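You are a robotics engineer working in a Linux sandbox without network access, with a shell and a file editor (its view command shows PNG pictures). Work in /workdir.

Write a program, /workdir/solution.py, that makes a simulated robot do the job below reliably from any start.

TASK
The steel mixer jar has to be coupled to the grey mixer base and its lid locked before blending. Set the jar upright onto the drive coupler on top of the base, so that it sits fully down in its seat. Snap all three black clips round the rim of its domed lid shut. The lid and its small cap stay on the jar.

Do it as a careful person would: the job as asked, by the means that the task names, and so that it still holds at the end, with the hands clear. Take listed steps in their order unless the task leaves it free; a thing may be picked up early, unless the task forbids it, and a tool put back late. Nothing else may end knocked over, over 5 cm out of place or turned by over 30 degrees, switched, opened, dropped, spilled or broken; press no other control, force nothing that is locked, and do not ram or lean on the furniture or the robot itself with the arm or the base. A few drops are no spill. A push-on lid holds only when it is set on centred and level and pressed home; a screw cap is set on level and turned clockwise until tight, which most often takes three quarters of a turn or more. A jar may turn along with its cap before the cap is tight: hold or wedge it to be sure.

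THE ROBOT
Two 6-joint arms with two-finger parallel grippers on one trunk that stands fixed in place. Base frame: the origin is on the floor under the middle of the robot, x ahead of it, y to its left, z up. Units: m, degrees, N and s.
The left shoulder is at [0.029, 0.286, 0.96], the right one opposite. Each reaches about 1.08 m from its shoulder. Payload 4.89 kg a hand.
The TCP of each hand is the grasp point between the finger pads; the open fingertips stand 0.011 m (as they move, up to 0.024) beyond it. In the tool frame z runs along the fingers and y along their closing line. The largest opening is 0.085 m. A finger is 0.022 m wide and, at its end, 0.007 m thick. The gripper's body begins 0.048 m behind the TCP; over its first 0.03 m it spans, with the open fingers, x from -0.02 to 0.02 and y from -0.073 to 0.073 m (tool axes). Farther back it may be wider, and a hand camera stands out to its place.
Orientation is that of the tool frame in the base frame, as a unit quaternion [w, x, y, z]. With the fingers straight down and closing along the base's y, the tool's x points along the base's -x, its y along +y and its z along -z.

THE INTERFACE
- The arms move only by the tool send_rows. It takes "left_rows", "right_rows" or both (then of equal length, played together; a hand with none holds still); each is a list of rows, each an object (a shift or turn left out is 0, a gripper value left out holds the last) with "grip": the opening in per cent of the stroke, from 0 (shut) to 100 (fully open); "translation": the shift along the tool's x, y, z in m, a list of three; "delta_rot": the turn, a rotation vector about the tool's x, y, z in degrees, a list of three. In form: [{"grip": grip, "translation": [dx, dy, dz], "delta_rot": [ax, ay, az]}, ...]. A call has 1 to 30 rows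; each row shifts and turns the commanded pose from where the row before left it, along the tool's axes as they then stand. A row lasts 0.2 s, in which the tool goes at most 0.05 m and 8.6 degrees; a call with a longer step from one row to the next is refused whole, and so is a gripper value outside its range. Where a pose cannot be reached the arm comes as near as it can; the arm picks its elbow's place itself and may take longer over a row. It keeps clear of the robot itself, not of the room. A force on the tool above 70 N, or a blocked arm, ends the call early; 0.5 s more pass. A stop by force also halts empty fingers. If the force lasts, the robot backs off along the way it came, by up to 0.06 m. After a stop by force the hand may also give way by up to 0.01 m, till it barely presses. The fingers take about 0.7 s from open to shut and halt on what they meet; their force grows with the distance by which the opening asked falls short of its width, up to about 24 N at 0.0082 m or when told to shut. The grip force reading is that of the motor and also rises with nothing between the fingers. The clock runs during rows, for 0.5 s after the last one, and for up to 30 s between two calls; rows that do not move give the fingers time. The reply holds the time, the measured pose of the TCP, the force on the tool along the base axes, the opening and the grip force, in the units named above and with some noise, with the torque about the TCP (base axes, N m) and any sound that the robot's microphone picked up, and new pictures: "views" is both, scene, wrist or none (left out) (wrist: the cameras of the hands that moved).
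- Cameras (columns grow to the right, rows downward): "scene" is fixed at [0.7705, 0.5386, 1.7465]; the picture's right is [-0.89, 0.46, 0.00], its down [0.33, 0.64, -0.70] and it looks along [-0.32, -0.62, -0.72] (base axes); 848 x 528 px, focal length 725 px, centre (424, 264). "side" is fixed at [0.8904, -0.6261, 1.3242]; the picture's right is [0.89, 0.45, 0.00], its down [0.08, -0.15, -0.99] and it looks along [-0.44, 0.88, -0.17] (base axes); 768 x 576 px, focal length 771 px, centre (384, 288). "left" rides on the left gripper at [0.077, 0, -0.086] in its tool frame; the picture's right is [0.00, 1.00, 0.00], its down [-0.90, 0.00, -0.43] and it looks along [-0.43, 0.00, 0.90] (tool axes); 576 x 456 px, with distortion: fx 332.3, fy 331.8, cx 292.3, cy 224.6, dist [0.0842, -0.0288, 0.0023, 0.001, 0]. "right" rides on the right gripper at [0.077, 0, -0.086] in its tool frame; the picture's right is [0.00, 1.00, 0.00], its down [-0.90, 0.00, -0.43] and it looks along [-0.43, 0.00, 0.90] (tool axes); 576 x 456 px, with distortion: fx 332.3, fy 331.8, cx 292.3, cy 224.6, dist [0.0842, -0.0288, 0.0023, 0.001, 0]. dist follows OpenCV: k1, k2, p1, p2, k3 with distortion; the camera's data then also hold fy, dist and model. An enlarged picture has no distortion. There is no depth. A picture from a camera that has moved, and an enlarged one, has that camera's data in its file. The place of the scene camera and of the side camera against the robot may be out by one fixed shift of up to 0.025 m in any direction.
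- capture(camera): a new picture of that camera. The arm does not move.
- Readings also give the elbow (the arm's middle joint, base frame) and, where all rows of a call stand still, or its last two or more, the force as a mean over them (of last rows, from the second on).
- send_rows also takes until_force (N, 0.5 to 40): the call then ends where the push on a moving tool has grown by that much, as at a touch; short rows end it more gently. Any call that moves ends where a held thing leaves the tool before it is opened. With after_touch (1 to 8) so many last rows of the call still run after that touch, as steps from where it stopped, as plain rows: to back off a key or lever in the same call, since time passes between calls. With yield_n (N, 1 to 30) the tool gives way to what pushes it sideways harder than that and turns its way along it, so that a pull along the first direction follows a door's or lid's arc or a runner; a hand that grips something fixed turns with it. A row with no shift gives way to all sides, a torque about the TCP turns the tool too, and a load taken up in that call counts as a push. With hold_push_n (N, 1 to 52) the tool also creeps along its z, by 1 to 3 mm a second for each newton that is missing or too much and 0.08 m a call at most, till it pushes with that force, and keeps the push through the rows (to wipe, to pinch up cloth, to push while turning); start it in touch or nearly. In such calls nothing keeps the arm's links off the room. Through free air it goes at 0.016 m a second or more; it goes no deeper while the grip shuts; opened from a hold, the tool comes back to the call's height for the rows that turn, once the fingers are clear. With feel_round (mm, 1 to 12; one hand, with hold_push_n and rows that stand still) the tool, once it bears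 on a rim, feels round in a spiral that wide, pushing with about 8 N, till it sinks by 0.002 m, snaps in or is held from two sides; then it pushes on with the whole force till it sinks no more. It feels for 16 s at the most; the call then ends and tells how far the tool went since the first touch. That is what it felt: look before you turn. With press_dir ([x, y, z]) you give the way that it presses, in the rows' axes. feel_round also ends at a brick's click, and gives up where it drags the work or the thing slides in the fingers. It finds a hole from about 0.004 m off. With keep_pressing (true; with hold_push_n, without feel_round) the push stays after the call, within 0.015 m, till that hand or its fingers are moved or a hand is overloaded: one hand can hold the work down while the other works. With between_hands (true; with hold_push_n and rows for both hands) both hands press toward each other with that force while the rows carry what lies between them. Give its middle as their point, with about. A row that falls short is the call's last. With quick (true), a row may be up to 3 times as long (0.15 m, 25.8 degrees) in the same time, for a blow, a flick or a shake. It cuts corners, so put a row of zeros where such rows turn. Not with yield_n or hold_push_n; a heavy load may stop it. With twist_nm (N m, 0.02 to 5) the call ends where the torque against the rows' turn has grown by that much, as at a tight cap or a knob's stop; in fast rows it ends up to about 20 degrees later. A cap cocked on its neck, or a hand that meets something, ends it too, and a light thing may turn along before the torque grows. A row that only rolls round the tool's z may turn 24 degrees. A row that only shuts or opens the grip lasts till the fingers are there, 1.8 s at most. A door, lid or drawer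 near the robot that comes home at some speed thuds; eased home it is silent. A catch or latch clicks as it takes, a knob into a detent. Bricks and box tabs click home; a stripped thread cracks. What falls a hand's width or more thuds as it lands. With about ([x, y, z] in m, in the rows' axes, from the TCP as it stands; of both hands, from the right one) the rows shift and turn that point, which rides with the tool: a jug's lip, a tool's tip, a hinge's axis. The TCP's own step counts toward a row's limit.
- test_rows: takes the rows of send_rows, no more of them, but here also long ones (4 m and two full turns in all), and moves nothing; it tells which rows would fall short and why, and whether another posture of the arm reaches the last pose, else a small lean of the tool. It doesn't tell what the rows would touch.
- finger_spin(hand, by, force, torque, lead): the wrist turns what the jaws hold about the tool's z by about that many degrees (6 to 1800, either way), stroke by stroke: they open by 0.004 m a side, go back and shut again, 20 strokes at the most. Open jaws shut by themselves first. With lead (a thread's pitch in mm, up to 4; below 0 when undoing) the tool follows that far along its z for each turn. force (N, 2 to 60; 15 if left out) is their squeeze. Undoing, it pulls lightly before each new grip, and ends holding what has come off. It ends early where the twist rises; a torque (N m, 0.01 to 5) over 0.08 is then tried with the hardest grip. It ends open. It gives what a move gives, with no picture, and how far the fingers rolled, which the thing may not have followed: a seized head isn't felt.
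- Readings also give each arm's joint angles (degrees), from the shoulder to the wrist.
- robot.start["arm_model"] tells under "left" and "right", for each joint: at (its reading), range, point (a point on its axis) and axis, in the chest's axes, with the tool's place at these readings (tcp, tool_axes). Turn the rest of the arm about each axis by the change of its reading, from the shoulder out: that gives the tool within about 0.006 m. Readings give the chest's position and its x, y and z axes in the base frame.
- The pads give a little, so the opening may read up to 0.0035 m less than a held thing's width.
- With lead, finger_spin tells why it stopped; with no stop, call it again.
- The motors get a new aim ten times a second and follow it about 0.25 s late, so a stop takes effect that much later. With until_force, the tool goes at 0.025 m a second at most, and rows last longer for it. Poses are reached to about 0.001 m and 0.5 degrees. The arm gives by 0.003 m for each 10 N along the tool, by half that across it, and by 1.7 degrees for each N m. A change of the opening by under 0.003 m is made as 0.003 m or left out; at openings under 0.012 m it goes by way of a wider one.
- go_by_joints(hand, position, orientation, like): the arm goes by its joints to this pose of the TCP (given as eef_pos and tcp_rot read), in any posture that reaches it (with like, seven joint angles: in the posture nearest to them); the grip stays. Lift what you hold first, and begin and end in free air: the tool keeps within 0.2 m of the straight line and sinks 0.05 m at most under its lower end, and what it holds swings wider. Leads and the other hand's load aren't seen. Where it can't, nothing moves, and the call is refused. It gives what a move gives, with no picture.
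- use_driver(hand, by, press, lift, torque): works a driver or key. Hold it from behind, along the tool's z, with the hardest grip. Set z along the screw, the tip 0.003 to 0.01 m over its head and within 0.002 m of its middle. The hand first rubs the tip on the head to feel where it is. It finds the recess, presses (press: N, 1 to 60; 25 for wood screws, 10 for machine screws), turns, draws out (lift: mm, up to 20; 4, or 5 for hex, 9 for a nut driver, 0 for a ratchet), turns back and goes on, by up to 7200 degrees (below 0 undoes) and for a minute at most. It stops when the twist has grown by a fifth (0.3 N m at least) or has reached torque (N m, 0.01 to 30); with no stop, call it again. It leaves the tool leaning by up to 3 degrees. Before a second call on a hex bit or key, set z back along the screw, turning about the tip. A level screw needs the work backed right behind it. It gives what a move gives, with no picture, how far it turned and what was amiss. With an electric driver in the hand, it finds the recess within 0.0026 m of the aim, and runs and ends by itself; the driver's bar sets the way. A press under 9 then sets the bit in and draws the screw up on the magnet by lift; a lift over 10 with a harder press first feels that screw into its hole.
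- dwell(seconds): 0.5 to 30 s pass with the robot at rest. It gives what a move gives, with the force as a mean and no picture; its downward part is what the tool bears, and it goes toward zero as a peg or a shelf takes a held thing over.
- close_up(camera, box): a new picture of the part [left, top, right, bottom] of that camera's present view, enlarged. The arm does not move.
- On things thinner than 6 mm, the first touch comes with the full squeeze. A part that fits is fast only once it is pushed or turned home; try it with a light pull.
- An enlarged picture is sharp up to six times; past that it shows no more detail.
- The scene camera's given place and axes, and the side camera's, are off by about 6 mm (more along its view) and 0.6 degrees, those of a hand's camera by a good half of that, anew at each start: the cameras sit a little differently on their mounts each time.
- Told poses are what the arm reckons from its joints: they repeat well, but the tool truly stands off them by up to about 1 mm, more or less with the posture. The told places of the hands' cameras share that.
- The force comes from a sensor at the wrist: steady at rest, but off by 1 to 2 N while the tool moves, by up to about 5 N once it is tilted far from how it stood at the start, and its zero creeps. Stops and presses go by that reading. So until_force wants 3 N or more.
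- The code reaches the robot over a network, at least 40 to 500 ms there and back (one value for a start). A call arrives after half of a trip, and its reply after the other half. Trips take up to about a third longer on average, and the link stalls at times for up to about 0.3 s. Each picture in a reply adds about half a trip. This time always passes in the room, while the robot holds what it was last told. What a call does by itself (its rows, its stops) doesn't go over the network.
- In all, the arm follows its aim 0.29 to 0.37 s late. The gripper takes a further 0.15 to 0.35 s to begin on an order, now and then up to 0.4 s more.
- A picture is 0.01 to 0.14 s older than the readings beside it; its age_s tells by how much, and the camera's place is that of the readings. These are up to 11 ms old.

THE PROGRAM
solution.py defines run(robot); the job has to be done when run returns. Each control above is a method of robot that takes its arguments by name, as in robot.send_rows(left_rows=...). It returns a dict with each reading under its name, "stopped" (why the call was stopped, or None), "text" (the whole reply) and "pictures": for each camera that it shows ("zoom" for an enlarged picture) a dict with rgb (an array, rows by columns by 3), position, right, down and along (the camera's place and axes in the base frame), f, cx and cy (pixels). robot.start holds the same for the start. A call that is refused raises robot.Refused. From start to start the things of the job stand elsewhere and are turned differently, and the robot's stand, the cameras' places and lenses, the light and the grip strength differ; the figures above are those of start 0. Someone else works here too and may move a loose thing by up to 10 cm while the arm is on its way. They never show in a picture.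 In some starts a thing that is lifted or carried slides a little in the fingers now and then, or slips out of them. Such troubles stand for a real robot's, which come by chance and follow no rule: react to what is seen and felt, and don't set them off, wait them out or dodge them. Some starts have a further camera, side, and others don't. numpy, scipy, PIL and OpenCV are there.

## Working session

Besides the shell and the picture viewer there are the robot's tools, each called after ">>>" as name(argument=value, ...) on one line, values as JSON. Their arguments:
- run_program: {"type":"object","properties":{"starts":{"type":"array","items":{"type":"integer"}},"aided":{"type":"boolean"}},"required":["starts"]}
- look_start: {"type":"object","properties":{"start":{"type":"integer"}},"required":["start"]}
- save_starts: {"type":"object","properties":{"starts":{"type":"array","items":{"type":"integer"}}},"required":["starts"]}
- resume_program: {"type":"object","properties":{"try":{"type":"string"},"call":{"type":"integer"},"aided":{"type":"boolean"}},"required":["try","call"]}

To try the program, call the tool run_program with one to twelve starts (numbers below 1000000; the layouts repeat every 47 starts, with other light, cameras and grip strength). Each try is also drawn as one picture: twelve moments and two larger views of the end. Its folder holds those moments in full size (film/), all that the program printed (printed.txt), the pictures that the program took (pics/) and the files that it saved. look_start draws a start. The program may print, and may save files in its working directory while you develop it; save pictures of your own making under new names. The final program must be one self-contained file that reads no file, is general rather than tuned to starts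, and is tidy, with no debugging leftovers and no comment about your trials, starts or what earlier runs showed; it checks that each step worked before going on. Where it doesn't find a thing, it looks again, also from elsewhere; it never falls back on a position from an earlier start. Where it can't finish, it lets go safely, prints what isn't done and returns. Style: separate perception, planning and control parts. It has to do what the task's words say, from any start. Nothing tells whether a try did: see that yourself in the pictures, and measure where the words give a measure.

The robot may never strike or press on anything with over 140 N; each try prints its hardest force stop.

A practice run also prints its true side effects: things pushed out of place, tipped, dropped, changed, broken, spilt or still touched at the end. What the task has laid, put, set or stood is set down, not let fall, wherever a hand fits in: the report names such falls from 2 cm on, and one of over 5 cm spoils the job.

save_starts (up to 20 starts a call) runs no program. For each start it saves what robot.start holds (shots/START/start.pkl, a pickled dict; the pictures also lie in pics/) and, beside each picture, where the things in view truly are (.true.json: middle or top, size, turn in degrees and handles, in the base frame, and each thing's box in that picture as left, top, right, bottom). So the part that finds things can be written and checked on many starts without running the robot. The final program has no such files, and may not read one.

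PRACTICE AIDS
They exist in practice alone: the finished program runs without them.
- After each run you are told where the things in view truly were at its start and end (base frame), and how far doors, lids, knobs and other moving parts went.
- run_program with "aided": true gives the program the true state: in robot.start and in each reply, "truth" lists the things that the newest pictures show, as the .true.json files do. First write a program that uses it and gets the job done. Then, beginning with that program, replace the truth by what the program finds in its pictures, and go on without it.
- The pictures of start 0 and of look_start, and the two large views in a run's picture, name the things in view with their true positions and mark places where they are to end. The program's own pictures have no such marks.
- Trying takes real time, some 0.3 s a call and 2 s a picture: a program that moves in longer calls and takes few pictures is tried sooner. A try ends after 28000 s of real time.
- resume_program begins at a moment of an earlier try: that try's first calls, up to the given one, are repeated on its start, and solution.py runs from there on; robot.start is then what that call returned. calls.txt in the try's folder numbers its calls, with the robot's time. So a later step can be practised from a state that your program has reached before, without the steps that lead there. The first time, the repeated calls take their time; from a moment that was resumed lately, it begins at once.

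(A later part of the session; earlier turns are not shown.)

>>> run_program(starts=[14134,14431,14762,15093,15423,15757,16088,16420,16753,17086,17417,17747])

```text
start 14134: the program ran to its end; ended at 222 s after 77 calls; force stops 0; side effects: none; picture: runs/032_start14134/film.png
truly, at the start (base frame, m): steel mixer jar middle [0.435, 0.127, 0.986], turned -50.0 degrees; mixer jar seat top [0.7, 0.15, 1.08], turned -90.0 degrees; lid clip middle [0.405, 0.217, 1.094], turned to 95.0 degrees (shut 0.0, open 95.0); lid clip middle [0.37, 0.081, 1.094], turned to 95.0 degrees (shut 0.0, open 95.0); lid clip middle [0.502, 0.118, 1.094], turned to 95.0 degrees (shut 0.0, open 95.0); small feed cap middle [0.425, 0.139, 1.165], turned -50.0 degrees; domed lid middle [0.425, 0.139, 1.111], turned -50.0 degrees; drive coupler middle [0.7, 0.15, 1.075], turned to -0.0 degrees (shut 0.0, open 360.0); overload reset button middle [0.646, 0.089, 1.032], slid to -0.0 (shut 0.0, open 0.003); speed dial middle [0.612, 0.103, 0.97], turned to 0.0 degrees (shut 0.0, open 120.0); mixer grinder middle [0.7, 0.15, 0.998], turned -90.0 degrees; brown kitchen towel middle [0.736, 0.186, 0.966], its own corners [[0.892, 0.072, 0.903], [0.59, 0.301, 0.903], [0.609, 0.128, 1.031], [0.696, 0.044, 1.002]], 40% lying open; small glass middle [0.615, -0.025, 0.931], turned -90.0 degrees; peeled garlic clove middle [0.597, -0.126, 0.912], turned -167.0 degrees; peeled garlic clove middle [0.612, -0.113, 0.913], turned 144.0 degrees; peeled garlic clove middle [0.603, -0.148, 0.912], turned -104.0 degrees
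truly, at the end (base frame, m): steel mixer jar middle [0.716, 0.148, 1.166], turned -9.0 degrees; mixer jar seat top [0.7, 0.15, 1.08], turned -90.0 degrees; lid clip middle [0.634, 0.196, 1.259], turned to -0.0 degrees (shut 0.0, open 95.0); lid clip middle [0.697, 0.07, 1.259], turned to -0.0 degrees (shut 0.0, open 95.0); lid clip middle [0.772, 0.185, 1.259], turned to -0.0 degrees (shut 0.0, open 95.0)
truly, parts that move: lid clip turns from 0 (shut) to 95 (open) degrees: 95 at the start, 95 to 95 on the way, 95 at the end; lid clip turns from 0 (shut) to 95 (open) degrees: 95 at the start, 95 to 95 on the way, 95 at the end; lid clip turns from 0 (shut) to 95 (open) degrees: 95 at the start, 95 to 95 on the way, 95 at the end; drive coupler turns from 0 (shut) to 360 (open) degrees: -0 at the start, -0 to 9.4 on the way, 9.4 at the end; overload reset button slides from 0 (shut) to 3 (open) mm: -0 at the start, -0 to -0 on the way, -0 at the end; speed dial turns from 0 (shut) to 120 (open) degrees: 0 at the start, 0 to 0 on the way, -0 at the end; lid clip turns from 0 (shut) to 95 (open) degrees: 95 at the start, 95 to 95 on the way, 95 at the end; lid clip turns from 0 (shut) to 95 (open) degrees: 95 at the start, 95 to 95 on the way, 95 at the end

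start 14431: the program ran to its end; ended at 216 s after 79 calls; force stops 0; side effects: none; picture: runs/032_start14431/film.png
truly, at the start (base frame, m): steel mixer jar middle [0.405, 0.13, 0.986], turned 75.0 degrees; mixer jar seat top [0.7, 0.1, 1.08], turned -90.0 degrees; lid clip middle [0.348, 0.055, 1.094], turned to 95.0 degrees (shut 0.0, open 95.0); lid clip middle [0.48, 0.103, 1.094], turned to 95.0 degrees (shut 0.0, open 95.0); lid clip middle [0.375, 0.191, 1.094], turned to 95.0 degrees (shut 0.0, open 95.0); small feed cap middle [0.401, 0.115, 1.165], turned 75.0 degrees; domed lid middle [0.401, 0.115, 1.111], turned 75.0 degrees; overload reset button middle [0.645, 0.039, 1.032], slid to -0.0 (shut 0.0, open 0.003); speed dial middle [0.612, 0.053, 0.97], turned to 0.0 degrees (shut 0.0, open 120.0); drive coupler middle [0.7, 0.1, 1.075], turned to -0.0 degrees (shut 0.0, open 360.0); small glass middle [0.615, -0.075, 0.931], turned -90.0 degrees; peeled garlic clove middle [0.597, -0.176, 0.912], turned -167.0 degrees; peeled garlic clove middle [0.612, -0.163, 0.913], turned 144.0 degrees; mixer grinder middle [0.7, 0.1, 0.998], turned -90.0 degrees; peeled garlic clove middle [0.603, -0.197, 0.912], turned -104.0 degrees
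truly, at the end (base frame, m): steel mixer jar middle [0.714, 0.11, 1.166], turned 33.0 degrees; lid clip middle [0.621, 0.091, 1.259], turned to -0.0 degrees (shut 0.0, open 95.0); lid clip middle [0.752, 0.039, 1.259], turned to -0.0 degrees (shut 0.0, open 95.0); lid clip middle [0.732, 0.175, 1.259], turned to -0.0 degrees (shut 0.0, open 95.0)
truly, parts that move: lid clip turns from 0 (shut) to 95 (open) degrees: 95 at the start, 95 to 95 on the way, 95 at the end; lid clip turns from 0 (shut) to 95 (open) degrees: 95 at the start, 95 to 95 on the way, 95 at the end; lid clip turns from 0 (shut) to 95 (open) degrees: 95 at the start, 95 to 95 on the way, 95 at the end; overload reset button slides from 0 (shut) to 3 (open) mm: -0 at the start, -0 to -0 on the way, -0 at the end; speed dial turns from 0 (shut) to 120 (open) degrees: 0 at the start, 0 to 0 on the way, 0 at the end; drive coupler turns from 0 (shut) to 360 (open) degrees: -0 at the start, -0 to 6.8 on the way, 6.8 at the end; top drawer slides from 0 (shut) to 475 (open) mm: 0 at the start, 0 to 0 on the way, 0 at the end; lid clip turns from 0 (shut) to 95 (open) degrees: 95 at the start, 95 to 95 on the way, 95 at the end

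start 14762: the program ran to its end; ended at 217 s after 89 calls; force stops 0; side effects: none; picture: runs/032_start14762/film.png
truly, at the start (base frame, m): steel mixer jar middle [0.491, -0.058, 0.986], turned 108.0 degrees; mixer jar seat top [0.75, 0.15, 1.08], turned -90.0 degrees; lid clip middle [0.485, -0.153, 1.094], turned to 95.0 degrees (shut 0.0, open 95.0); lid clip middle [0.569, -0.039, 1.094], turned to 95.0 degrees (shut 0.0, open 95.0); lid clip middle [0.432, -0.025, 1.094], turned to 95.0 degrees (shut 0.0, open 95.0); small feed cap middle [0.496, -0.073, 1.165], turned 108.0 degrees; domed lid middle [0.496, -0.073, 1.111], turned 108.0 degrees; overload reset button middle [0.696, 0.089, 1.032], slid to -0.0 (shut 0.0, open 0.003); speed dial middle [0.662, 0.103, 0.97], turned to 0.0 degrees (shut 0.0, open 120.0); drive coupler middle [0.75, 0.15, 1.075], turned to -0.0 degrees (shut 0.0, open 360.0)
truly, at the end (base frame, m): steel mixer jar middle [0.734, 0.157, 1.166], turned 154.0 degrees; mixer jar seat top [0.75, 0.15, 1.08], turned -90.0 degrees; lid clip middle [0.799, 0.087, 1.259], turned to -0.0 degrees (shut 0.0, open 95.0); lid clip middle [0.775, 0.226, 1.259], turned to -0.0 degrees (shut 0.0, open 95.0); lid clip middle [0.669, 0.138, 1.259], turned to 0.0 degrees (shut 0.0, open 95.0)
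truly, parts that move: lid clip turns from 0 (shut) to 95 (open) degrees: 95 at the start, 95 to 95 on the way, 95 at the end; lid clip turns from 0 (shut) to 95 (open) degrees: 95 at the start, 95 to 95 on the way, 95 at the end; lid clip turns from 0 (shut) to 95 (open) degrees: 95 at the start, 95 to 95 on the way, 95 at the end; overload reset button slides from 0 (shut) to 3 (open) mm: -0 at the start, -0 to -0 on the way, -0 at the end; speed dial turns from 0 (shut) to 120 (open) degrees: 0 at the start, 0 to 0 on the way, 0 at the end; drive coupler turns from 0 (shut) to 360 (open) degrees: -0 at the start, -0.8 to 6.7 on the way, 6.7 at the end; lid clip turns from 0 (shut) to 95 (open) degrees: 95 at the start, 95 to 95 on the way, 95 at the end; lid clip turns from 0 (shut) to 95 (open) degrees: 95 at the start, 95 to 95 on the way, 95 at the end

start 15093: the program ran to its end; ended at 186 s after 66 calls; force stops 0; side effects: none; picture: runs/032_start15093/film.png
truly, at the start (base frame, m): steel mixer jar middle [0.5, -0.151, 0.986], turned 138.0 degrees; mixer jar seat top [0.8, 0.2, 1.08], turned -90.0 degrees; lid clip middle [0.542, -0.236, 1.094], turned to 95.0 degrees (shut 0.0, open 95.0); lid clip middle [0.558, -0.097, 1.094], turned to 95.0 degrees (shut 0.0, open 95.0); lid clip middle [0.432, -0.152, 1.094], turned to 95.0 degrees (shut 0.0, open 95.0); small feed cap middle [0.512, -0.162, 1.165], turned 138.0 degrees; domed lid middle [0.512, -0.162, 1.111], turned 138.0 degrees
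truly, at the end (base frame, m): steel mixer jar middle [0.786, 0.206, 1.166], turned 153.0 degrees; mixer jar seat top [0.8, 0.2, 1.08], turned -90.0 degrees; lid clip middle [0.849, 0.135, 1.259], turned to -0.0 degrees (shut 0.0, open 95.0); lid clip middle [0.828, 0.274, 1.259], turned to -0.0 degrees (shut 0.0, open 95.0); lid clip middle [0.721, 0.188, 1.259], turned to -0.0 degrees (shut 0.0, open 95.0)
truly, parts that move: lid clip turns from 0 (shut) to 95 (open) degrees: 95 at the start, 95 to 95 on the way, 95 at the end; lid clip turns from 0 (shut) to 95 (open) degrees: 95 at the start, 95 to 95 on the way, 95 at the end; lid clip turns from 0 (shut) to 95 (open) degrees: 95 at the start, 95 to 95 on the way, 95 at the end; drive coupler turns from 0 (shut) to 360 (open) degrees: -0 at the start, -0.1 to 0.2 on the way, -0.1 at the end; overload reset button slides from 0 (shut) to 3 (open) mm: -0 at the start, -0 to -0 on the way, -0 at the end; speed dial turns from 0 (shut) to 120 (open) degrees: 0 at the start, 0 to 0 on the way, 0 at the end; lid clip turns from 0 (shut) to 95 (open) degrees: 95 at the start, 95 to 95 on the way, 95 at the end; lid clip turns from 0 (shut) to 95 (open) degrees: 95 at the start, 95 to 95 on the way, 95 at the end

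start 15423: the program ran to its end; ended at 226 s after 80 calls; force stops 0; side effects: none; picture: runs/032_start15423/film.png
truly, at the start (base frame, m): steel mixer jar middle [0.483, -0.122, 0.986], turned 108.0 degrees; mixer jar seat top [0.8, 0.2, 1.08], turned -90.0 degrees; lid clip middle [0.477, -0.217, 1.094], turned to 95.0 degrees (shut 0.0, open 95.0); lid clip middle [0.561, -0.103, 1.094], turned to 95.0 degrees (shut 0.0, open 95.0); lid clip middle [0.424, -0.089, 1.094], turned to 95.0 degrees (shut 0.0, open 95.0); small feed cap middle [0.488, -0.137, 1.165], turned 108.0 degrees; domed lid middle [0.488, -0.137, 1.111], turned 108.0 degrees
truly, at the end (base frame, m): steel mixer jar middle [0.785, 0.206, 1.166], turned 154.0 degrees; mixer jar seat top [0.8, 0.2, 1.08], turned -90.0 degrees; lid clip middle [0.849, 0.135, 1.259], turned to -0.0 degrees (shut 0.0, open 95.0); lid clip middle [0.827, 0.274, 1.259], turned to -0.0 degrees (shut 0.0, open 95.0); lid clip middle [0.72, 0.187, 1.259], turned to -0.0 degrees (shut 0.0, open 95.0)
truly, parts that move: lid clip turns from 0 (shut) to 95 (open) degrees: 95 at the start, 95 to 95 on the way, 95 at the end; lid clip turns from 0 (shut) to 95 (open) degrees: 95 at the start, 95 to 95 on the way, 95 at the end; lid clip turns from 0 (shut) to 95 (open) degrees: 95 at the start, 95 to 95 on the way, 95 at the end; drive coupler turns from 0 (shut) to 360 (open) degrees: -0 at the start, -0 to 2.4 on the way, 1.8 at the end; overload reset button slides from 0 (shut) to 3 (open) mm: -0 at the start, -0 to -0 on the way, -0 at the end; speed dial turns from 0 (shut) to 120 (open) degrees: 0 at the start, 0 to 0 on the way, 0 at the end; top drawer slides from 0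 (shut) to 475 (open) mm: 0 at the start, 0 to 0 on the way, 0 at the end; lid clip turns from 0 (shut) to 95 (open) degrees: 95 at the start, 95 to 95 on the way, 95 at the end

start 15757: the program ran to its end; ended at 234 s after 80 calls; force stops 0; side effects: none; picture: runs/032_start15757/film.png
truly, at the start (base frame, m): steel mixer jar middle [0.479, 0.061, 0.986], turned 95.0 degrees; mixer jar seat top [0.8, 0.2, 1.08], turned -90.0 degrees; lid clip middle [0.451, -0.03, 1.094], turned to 95.0 degrees (shut 0.0, open 95.0); lid clip middle [0.559, 0.061, 1.094], turned to 95.0 degrees (shut 0.0, open 95.0); lid clip middle [0.429, 0.107, 1.094], turned to 95.0 degrees (shut 0.0, open 95.0); small feed cap middle [0.48, 0.045, 1.165], turned 95.0 degrees; domed lid middle [0.48, 0.045, 1.111], turned 95.0 degrees; overload reset button middle [0.745, 0.139, 1.032], slid to -0.0 (shut 0.0, open 0.003); speed dial middle [0.712, 0.153, 0.97], turned to 0.0 degrees (shut 0.0, open 120.0); drive coupler middle [0.8, 0.2, 1.075], turned to -0.0 degrees (shut 0.0, open 360.0)
truly, at the end (base frame, m): steel mixer jar middle [0.786, 0.205, 1.166], turned 153.0 degrees; mixer jar seat top [0.8, 0.2, 1.08], turned -90.0 degrees; lid clip middle [0.848, 0.134, 1.259], turned to -0.0 degrees (shut 0.0, open 95.0); lid clip middle [0.828, 0.273, 1.259], turned to -0.0 degrees (shut 0.0, open 95.0); lid clip middle [0.72, 0.188, 1.259], turned to -0.0 degrees (shut 0.0, open 95.0)
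truly, parts that move: lid clip turns from 0 (shut) to 95 (open) degrees: 95 at the start, 95 to 95 on the way, 95 at the end; lid clip turns from 0 (shut) to 95 (open) degrees: 95 at the start, 95 to 95 on the way, 95 at the end; lid clip turns from 0 (shut) to 95 (open) degrees: 95 at the start, 95 to 95 on the way, 95 at the end; overload reset button slides from 0 (shut) to 3 (open) mm: -0 at the start, -0 to -0 on the way, -0 at the end; speed dial turns from 0 (shut) to 120 (open) degrees: 0 at the start, 0 to 0 on the way, 0 at the end; drive coupler turns from 0 (shut) to 360 (open) degrees: -0 at the start, -0 to 8.1 on the way, 8.1 at the end; top drawer slides from 0 (shut) to 475 (open) mm: 0 at the start, 0 to 0 on the way, 0 at the end; lid clip turns from 0 (shut) to 95 (open) degrees: 95 at the start, 95 to 95 on the way, 95 at the end

start 16088: the program ran to its end; ended at 205 s after 65 calls; force stops 0; side effects: none; picture: runs/032_start16088/film.png
truly, at the start (base frame, m): steel mixer jar middle [0.52, 0.111, 0.986], turned 151.0 degrees; mixer jar seat top [0.8, 0.1, 1.08], turned -90.0 degrees; lid clip middle [0.58, 0.037, 1.094], turned to 95.0 degrees (shut 0.0, open 95.0); lid clip middle [0.565, 0.177, 1.094], turned to 95.0 degrees (shut 0.0, open 95.0); lid clip middle [0.454, 0.096, 1.094], turned to 95.0 degrees (shut 0.0, open 95.0); small feed cap middle [0.534, 0.103, 1.165], turned 151.0 degrees; domed lid middle [0.534, 0.103, 1.111], turned 151.0 degrees
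truly, at the end (base frame, m): steel mixer jar middle [0.787, 0.106, 1.166], turned 155.0 degrees; mixer jar seat top [0.8, 0.1, 1.08], turned -90.0 degrees; lid clip middle [0.852, 0.037, 1.259], turned to -0.0 degrees (shut 0.0, open 95.0); lid clip middle [0.826, 0.176, 1.259], turned to -0.0 degrees (shut 0.0, open 95.0); lid clip middle [0.722, 0.085, 1.259], turned to -0.0 degrees (shut 0.0, open 95.0)
truly, parts that move: lid clip turns from 0 (shut) to 95 (open) degrees: 95 at the start, 95 to 95 on the way, 95 at the end; lid clip turns from 0 (shut) to 95 (open) degrees: 95 at the start, 95 to 95 on the way, 95 at the end; lid clip turns from 0 (shut) to 95 (open) degrees: 95 at the start, 95 to 95 on the way, 95 at the end; drive coupler turns from 0 (shut) to 360 (open) degrees: -0 at the start, -0 to 10.2 on the way, 6.5 at the end; overload reset button slides from 0 (shut) to 3 (open) mm: -0 at the start, -0 to -0 on the way, -0 at the end; speed dial turns from 0 (shut) to 120 (open) degrees: 0 at the start, 0 to 0 on the way, -0 at the end; lid clip turns from 0 (shut) to 95 (open) degrees: 95 at the start, 95 to 95 on the way, 95 at the end; lid clip turns from 0 (shut) to 95 (open) degrees: 95 at the start, 95 to 95 on the way, 95 at the end

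start 16420: the program ran to its end; ended at 225 s after 80 calls; force stops 0; side effects: none; picture: runs/032_start16420/film.png
truly, at the start (base frame, m): steel mixer jar middle [0.528, 0.137, 0.986], turned 70.0 degrees; mixer jar seat top [0.8, 0.1, 1.08], turned -90.0 degrees; lid clip middle [0.465, 0.066, 1.094], turned to 95.0 degrees (shut 0.0, open 95.0); lid clip middle [0.601, 0.103, 1.094], turned to 95.0 degrees (shut 0.0, open 95.0); lid clip middle [0.503, 0.2, 1.094], turned to 95.0 degrees (shut 0.0, open 95.0); small feed cap middle [0.523, 0.122, 1.165], turned 70.0 degrees; domed lid middle [0.523, 0.122, 1.111], turned 70.0 degrees
truly, at the end (base frame, m): steel mixer jar middle [0.812, 0.11, 1.166], turned 36.0 degrees; mixer jar seat top [0.8, 0.1, 1.08], turned -90.0 degrees; lid clip middle [0.72, 0.087, 1.259], turned to -0.0 degrees (shut 0.0, open 95.0); lid clip middle [0.853, 0.041, 1.259], turned to -0.0 degrees (shut 0.0, open 95.0); lid clip middle [0.826, 0.176, 1.259], turned to -0.0 degrees (shut 0.0, open 95.0)
truly, parts that move: lid clip turns from 0 (shut) to 95 (open) degrees: 95 at the start, 95 to 95 on the way, 95 at the end; lid clip turns from 0 (shut) to 95 (open) degrees: 95 at the start, 95 to 95 on the way, 95 at the end; lid clip turns from 0 (shut) to 95 (open) degrees: 95 at the start, 95 to 95 on the way, 95 at the end; drive coupler turns from 0 (shut) to 360 (open) degrees: -0 at the start, -0 to 4 on the way, 4 at the end; overload reset button slides from 0 (shut) to 3 (open) mm: -0 at the start, -0 to -0 on the way, -0 at the end; speed dial turns from 0 (shut) to 120 (open) degrees: 0 at the start, 0 to 0 on the way, -0 at the end; top drawer slides from 0 (shut) to 475 (open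) mm: 0 at the start, 0 to 0 on the way, 0 at the end; lid clip turns from 0 (shut) to 95 (open) degrees: 95 at the start, 95 to 95 on the way, 95 at the end

start 16753: the program ran to its end; ended at 242 s after 83 calls; force stops 0; side effects: none; picture: runs/032_start16753/film.png
truly, at the start (base frame, m): steel mixer jar middle [0.53, -0.25, 0.986], turned -163.0 degrees; mixer jar seat top [0.8, 0.15, 1.08], turned -90.0 degrees; lid clip middle [0.624, -0.258, 1.094], turned to 95.0 degrees (shut 0.0, open 95.0); lid clip middle [0.513, -0.171, 1.094], turned to 95.0 degrees (shut 0.0, open 95.0); lid clip middle [0.495, -0.308, 1.094], turned to 95.0 degrees (shut 0.0, open 95.0); small feed cap middle [0.545, -0.245, 1.165], turned -163.0 degrees; domed lid middle [0.545, -0.245, 1.111], turned -163.0 degrees; overload reset button middle [0.746, 0.089, 1.032], slid to -0.0 (shut 0.0, open 0.003); speed dial middle [0.712, 0.103, 0.97], turned to 0.0 degrees (shut 0.0, open 120.0)
truly, at the end (base frame, m): steel mixer jar middle [0.784, 0.157, 1.166], turned 160.0 degrees; mixer jar seat top [0.8, 0.15, 1.08], turned -90.0 degrees; lid clip middle [0.855, 0.094, 1.259], turned to -0.0 degrees (shut 0.0, open 95.0); lid clip middle [0.818, 0.23, 1.259], turned to -0.0 degrees (shut 0.0, open 95.0); lid clip middle [0.721, 0.132, 1.259], turned to -0.0 degrees (shut 0.0, open 95.0)
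truly, parts that move: lid clip turns from 0 (shut) to 95 (open) degrees: 95 at the start, 95 to 95 on the way, 95 at the end; lid clip turns from 0 (shut) to 95 (open) degrees: 95 at the start, 95 to 95 on the way, 95 at the end; lid clip turns from 0 (shut) to 95 (open) degrees: 95 at the start, 95 to 95 on the way, 95 at the end; overload reset button slides from 0 (shut) to 3 (open) mm: -0 at the start, -0 to -0 on the way, -0 at the end; speed dial turns from 0 (shut) to 120 (open) degrees: 0 at the start, 0 to 0 on the way, 0 at the end; drive coupler turns from 0 (shut) to 360 (open) degrees: -0 at the start, -1.4 to 2.5 on the way, -0.9 at the end; lid clip turns from 0 (shut) to 95 (open) degrees: 95 at the start, 95 to 95 on the way, 95 at the end; lid clip turns from 0 (shut) to 95 (open) degrees: 95 at the start, 95 to 95 on the way, 95 at the end

start 17086: the program ran to its end; ended at 193 s after 71 calls; force stops 0; side effects: none; picture: runs/032_start17086/film.png
truly, at the start (base frame, m): steel mixer jar middle [0.447, 0.003, 0.986], turned -173.0 degrees; mixer jar seat top [0.75, 0.2, 1.08], turned -90.0 degrees; lid clip middle [0.539, -0.021, 1.094], turned to 95.0 degrees (shut 0.0, open 95.0); lid clip middle [0.444, 0.083, 1.094], turned to 95.0 degrees (shut 0.0, open 95.0); lid clip middle [0.403, -0.049, 1.094], turned to 95.0 degrees (shut 0.0, open 95.0); small feed cap middle [0.463, 0.005, 1.165], turned -173.0 degrees; domed lid middle [0.463, 0.005, 1.111], turned -173.0 degrees; overload reset button middle [0.696, 0.139, 1.032], slid to -0.0 (shut 0.0, open 0.003); speed dial middle [0.662, 0.153, 0.97], turned to 0.0 degrees (shut 0.0, open 120.0); drive coupler middle [0.75, 0.2, 1.075], turned to -0.0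 degrees (shut 0.0, open 360.0)
truly, at the end (base frame, m): steel mixer jar middle [0.735, 0.203, 1.166], turned 165.0 degrees; mixer jar seat top [0.75, 0.2, 1.08], turned -90.0 degrees; lid clip middle [0.811, 0.146, 1.259], turned to -0.0 degrees (shut 0.0, open 95.0); lid clip middle [0.762, 0.278, 1.259], turned to -0.0 degrees (shut 0.0, open 95.0); lid clip middle [0.674, 0.172, 1.259], turned to -0.0 degrees (shut 0.0, open 95.0)
truly, parts that move: lid clip turns from 0 (shut) to 95 (open) degrees: 95 at the start, 95 to 95 on the way, 95 at the end; lid clip turns from 0 (shut) to 95 (open) degrees: 95 at the start, 95 to 95 on the way, 95 at the end; lid clip turns from 0 (shut) to 95 (open) degrees: 95 at the start, 95 to 95 on the way, 95 at the end; overload reset button slides from 0 (shut) to 3 (open) mm: -0 at the start, -0 to -0 on the way, -0 at the end; speed dial turns from 0 (shut) to 120 (open) degrees: 0 at the start, 0 to 0 on the way, 0 at the end; drive coupler turns from 0 (shut) to 360 (open) degrees: -0 at the start, -0 to 9.1 on the way, 9.1 at the end; lid clip turns from 0 (shut) to 95 (open) degrees: 95 at the start, 95 to 95 on the way, 95 at the end; lid clip turns from 0 (shut) to 95 (open) degrees: 95 at the start, 95 to 95 on the way, 95 at the end

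start 17417: the program ran to its end; ended at 252 s after 82 calls; force stops 0; side effects: none; picture: runs/032_start17417/film.png
truly, at the start (base frame, m): steel mixer jar middle [0.544, -0.006, 0.986], turned -102.0 degrees; mixer jar seat top [0.8, 0.15, 1.08], turned -90.0 degrees; lid clip middle [0.596, 0.073, 1.094], turned to 95.0 degrees (shut 0.0, open 95.0); lid clip middle [0.467, 0.017, 1.094], turned to 95.0 degrees (shut 0.0, open 95.0); lid clip middle [0.578, -0.064, 1.094], turned to 95.0 degrees (shut 0.0, open 95.0); small feed cap middle [0.547, 0.01, 1.165], turned -102.0 degrees; domed lid middle [0.547, 0.01, 1.111], turned -102.0 degrees
truly, at the end (base frame, m): steel mixer jar middle [0.784, 0.155, 1.166], turned 160.0 degrees; lid clip middle [0.855, 0.092, 1.259], turned to -0.0 degrees (shut 0.0, open 95.0); lid clip middle [0.818, 0.228, 1.259], turned to -0.0 degrees (shut 0.0, open 95.0); lid clip middle [0.721, 0.13, 1.259], turned to -0.0 degrees (shut 0.0, open 95.0)
truly, parts that move: lid clip turns from 0 (shut) to 95 (open) degrees: 95 at the start, 95 to 95 on the way, 95 at the end; lid clip turns from 0 (shut) to 95 (open) degrees: 95 at the start, 95 to 95 on the way, 95 at the end; lid clip turns from 0 (shut) to 95 (open) degrees: 95 at the start, 95 to 95 on the way, 95 at the end; drive coupler turns from 0 (shut) to 360 (open) degrees: -0 at the start, -0 to 7.8 on the way, 7.8 at the end; overload reset button slides from 0 (shut) to 3 (open) mm: -0 at the start, -0 to -0 on the way, -0 at the end; speed dial turns from 0 (shut) to 120 (open) degrees: 0 at the start, 0 to 0 on the way, 0 at the end; lid clip turns from 0 (shut) to 95 (open) degrees: 95 at the start, 95 to 95 on the way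, 95 at the end; lid clip turns from 0 (shut) to 95 (open) degrees: 95 at the start, 95 to 95 on the way, 95 at the end

start 17747: the program ran to its end; ended at 236 s after 81 calls; force stops 0; side effects: none; picture: runs/032_start17747/film.png
truly, at the start (base frame, m): steel mixer jar middle [0.517, -0.103, 0.986], turned 73.0 degrees; mixer jar seat top [0.8, 0.1, 1.08], turned -90.0 degrees; lid clip middle [0.457, -0.177, 1.094], turned to 95.0 degrees (shut 0.0, open 95.0); lid clip middle [0.591, -0.132, 1.094], turned to 95.0 degrees (shut 0.0, open 95.0); lid clip middle [0.488, -0.042, 1.094], turned to 95.0 degrees (shut 0.0, open 95.0); small feed cap middle [0.512, -0.118, 1.165], turned 73.0 degrees; domed lid middle [0.512, -0.118, 1.111], turned 73.0 degrees; ramekin middle [0.705, -0.295, 0.923], turned -90.0 degrees; peeled garlic clove middle [0.703, -0.198, 0.912], turned -104.0 degrees; lemon juice jug middle [0.715, -0.455, 0.94], turned 110.0 degrees; peeled garlic clove middle [0.697, -0.176, 0.912], turned -167.0 degrees
truly, at the end (base frame, m): steel mixer jar middle [0.812, 0.109, 1.166], turned 37.0 degrees; mixer jar seat top [0.8, 0.1, 1.08], turned -90.0 degrees; lid clip middle [0.72, 0.084, 1.259], turned to -0.0 degrees (shut 0.0, open 95.0); lid clip middle [0.854, 0.041, 1.259], turned to -0.0 degrees (shut 0.0, open 95.0); lid clip middle [0.825, 0.175, 1.259], turned to -0.0 degrees (shut 0.0, open 95.0)
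truly, parts that move: lid clip turns from 0 (shut) to 95 (open) degrees: 95 at the start, 95 to 95 on the way, 95 at the end; lid clip turns from 0 (shut) to 95 (open) degrees: 95 at the start, 95 to 95 on the way, 95 at the end; lid clip turns from 0 (shut) to 95 (open) degrees: 95 at the start, 95 to 95 on the way, 95 at the end; drive coupler turns from 0 (shut) to 360 (open) degrees: -0 at the start, -0 to 2.3 on the way, 0.2 at the end; overload reset button slides from 0 (shut) to 3 (open) mm: -0 at the start, -0 to -0 on the way, -0 at the end; speed dial turns from 0 (shut) to 120 (open) degrees: 0 at the start, 0 to 0 on the way, -0 at the end; lid clip turns from 0 (shut) to 95 (open) degrees: 95 at the start, 95 to 95 on the way, 95 at the end; lid clip turns from 0 (shut) to 95 (open) degrees: 95 at the start, 95 to 95 on the way, 95 at the end
```

```bash
cd /workdir && md5sum solution.py runs/031_start36/solution.py runs/032_start17747/solution.py && cat runs/032_*/printed.txt | wc -c
```

```text
5e79488920f9ee668e60f61b10f7aeaa  solution.py
5e79488920f9ee668e60f61b10f7aeaa  runs/031_start36/solution.py
5e79488920f9ee668e60f61b10f7aeaa  runs/032_start17747/solution.py
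0
```

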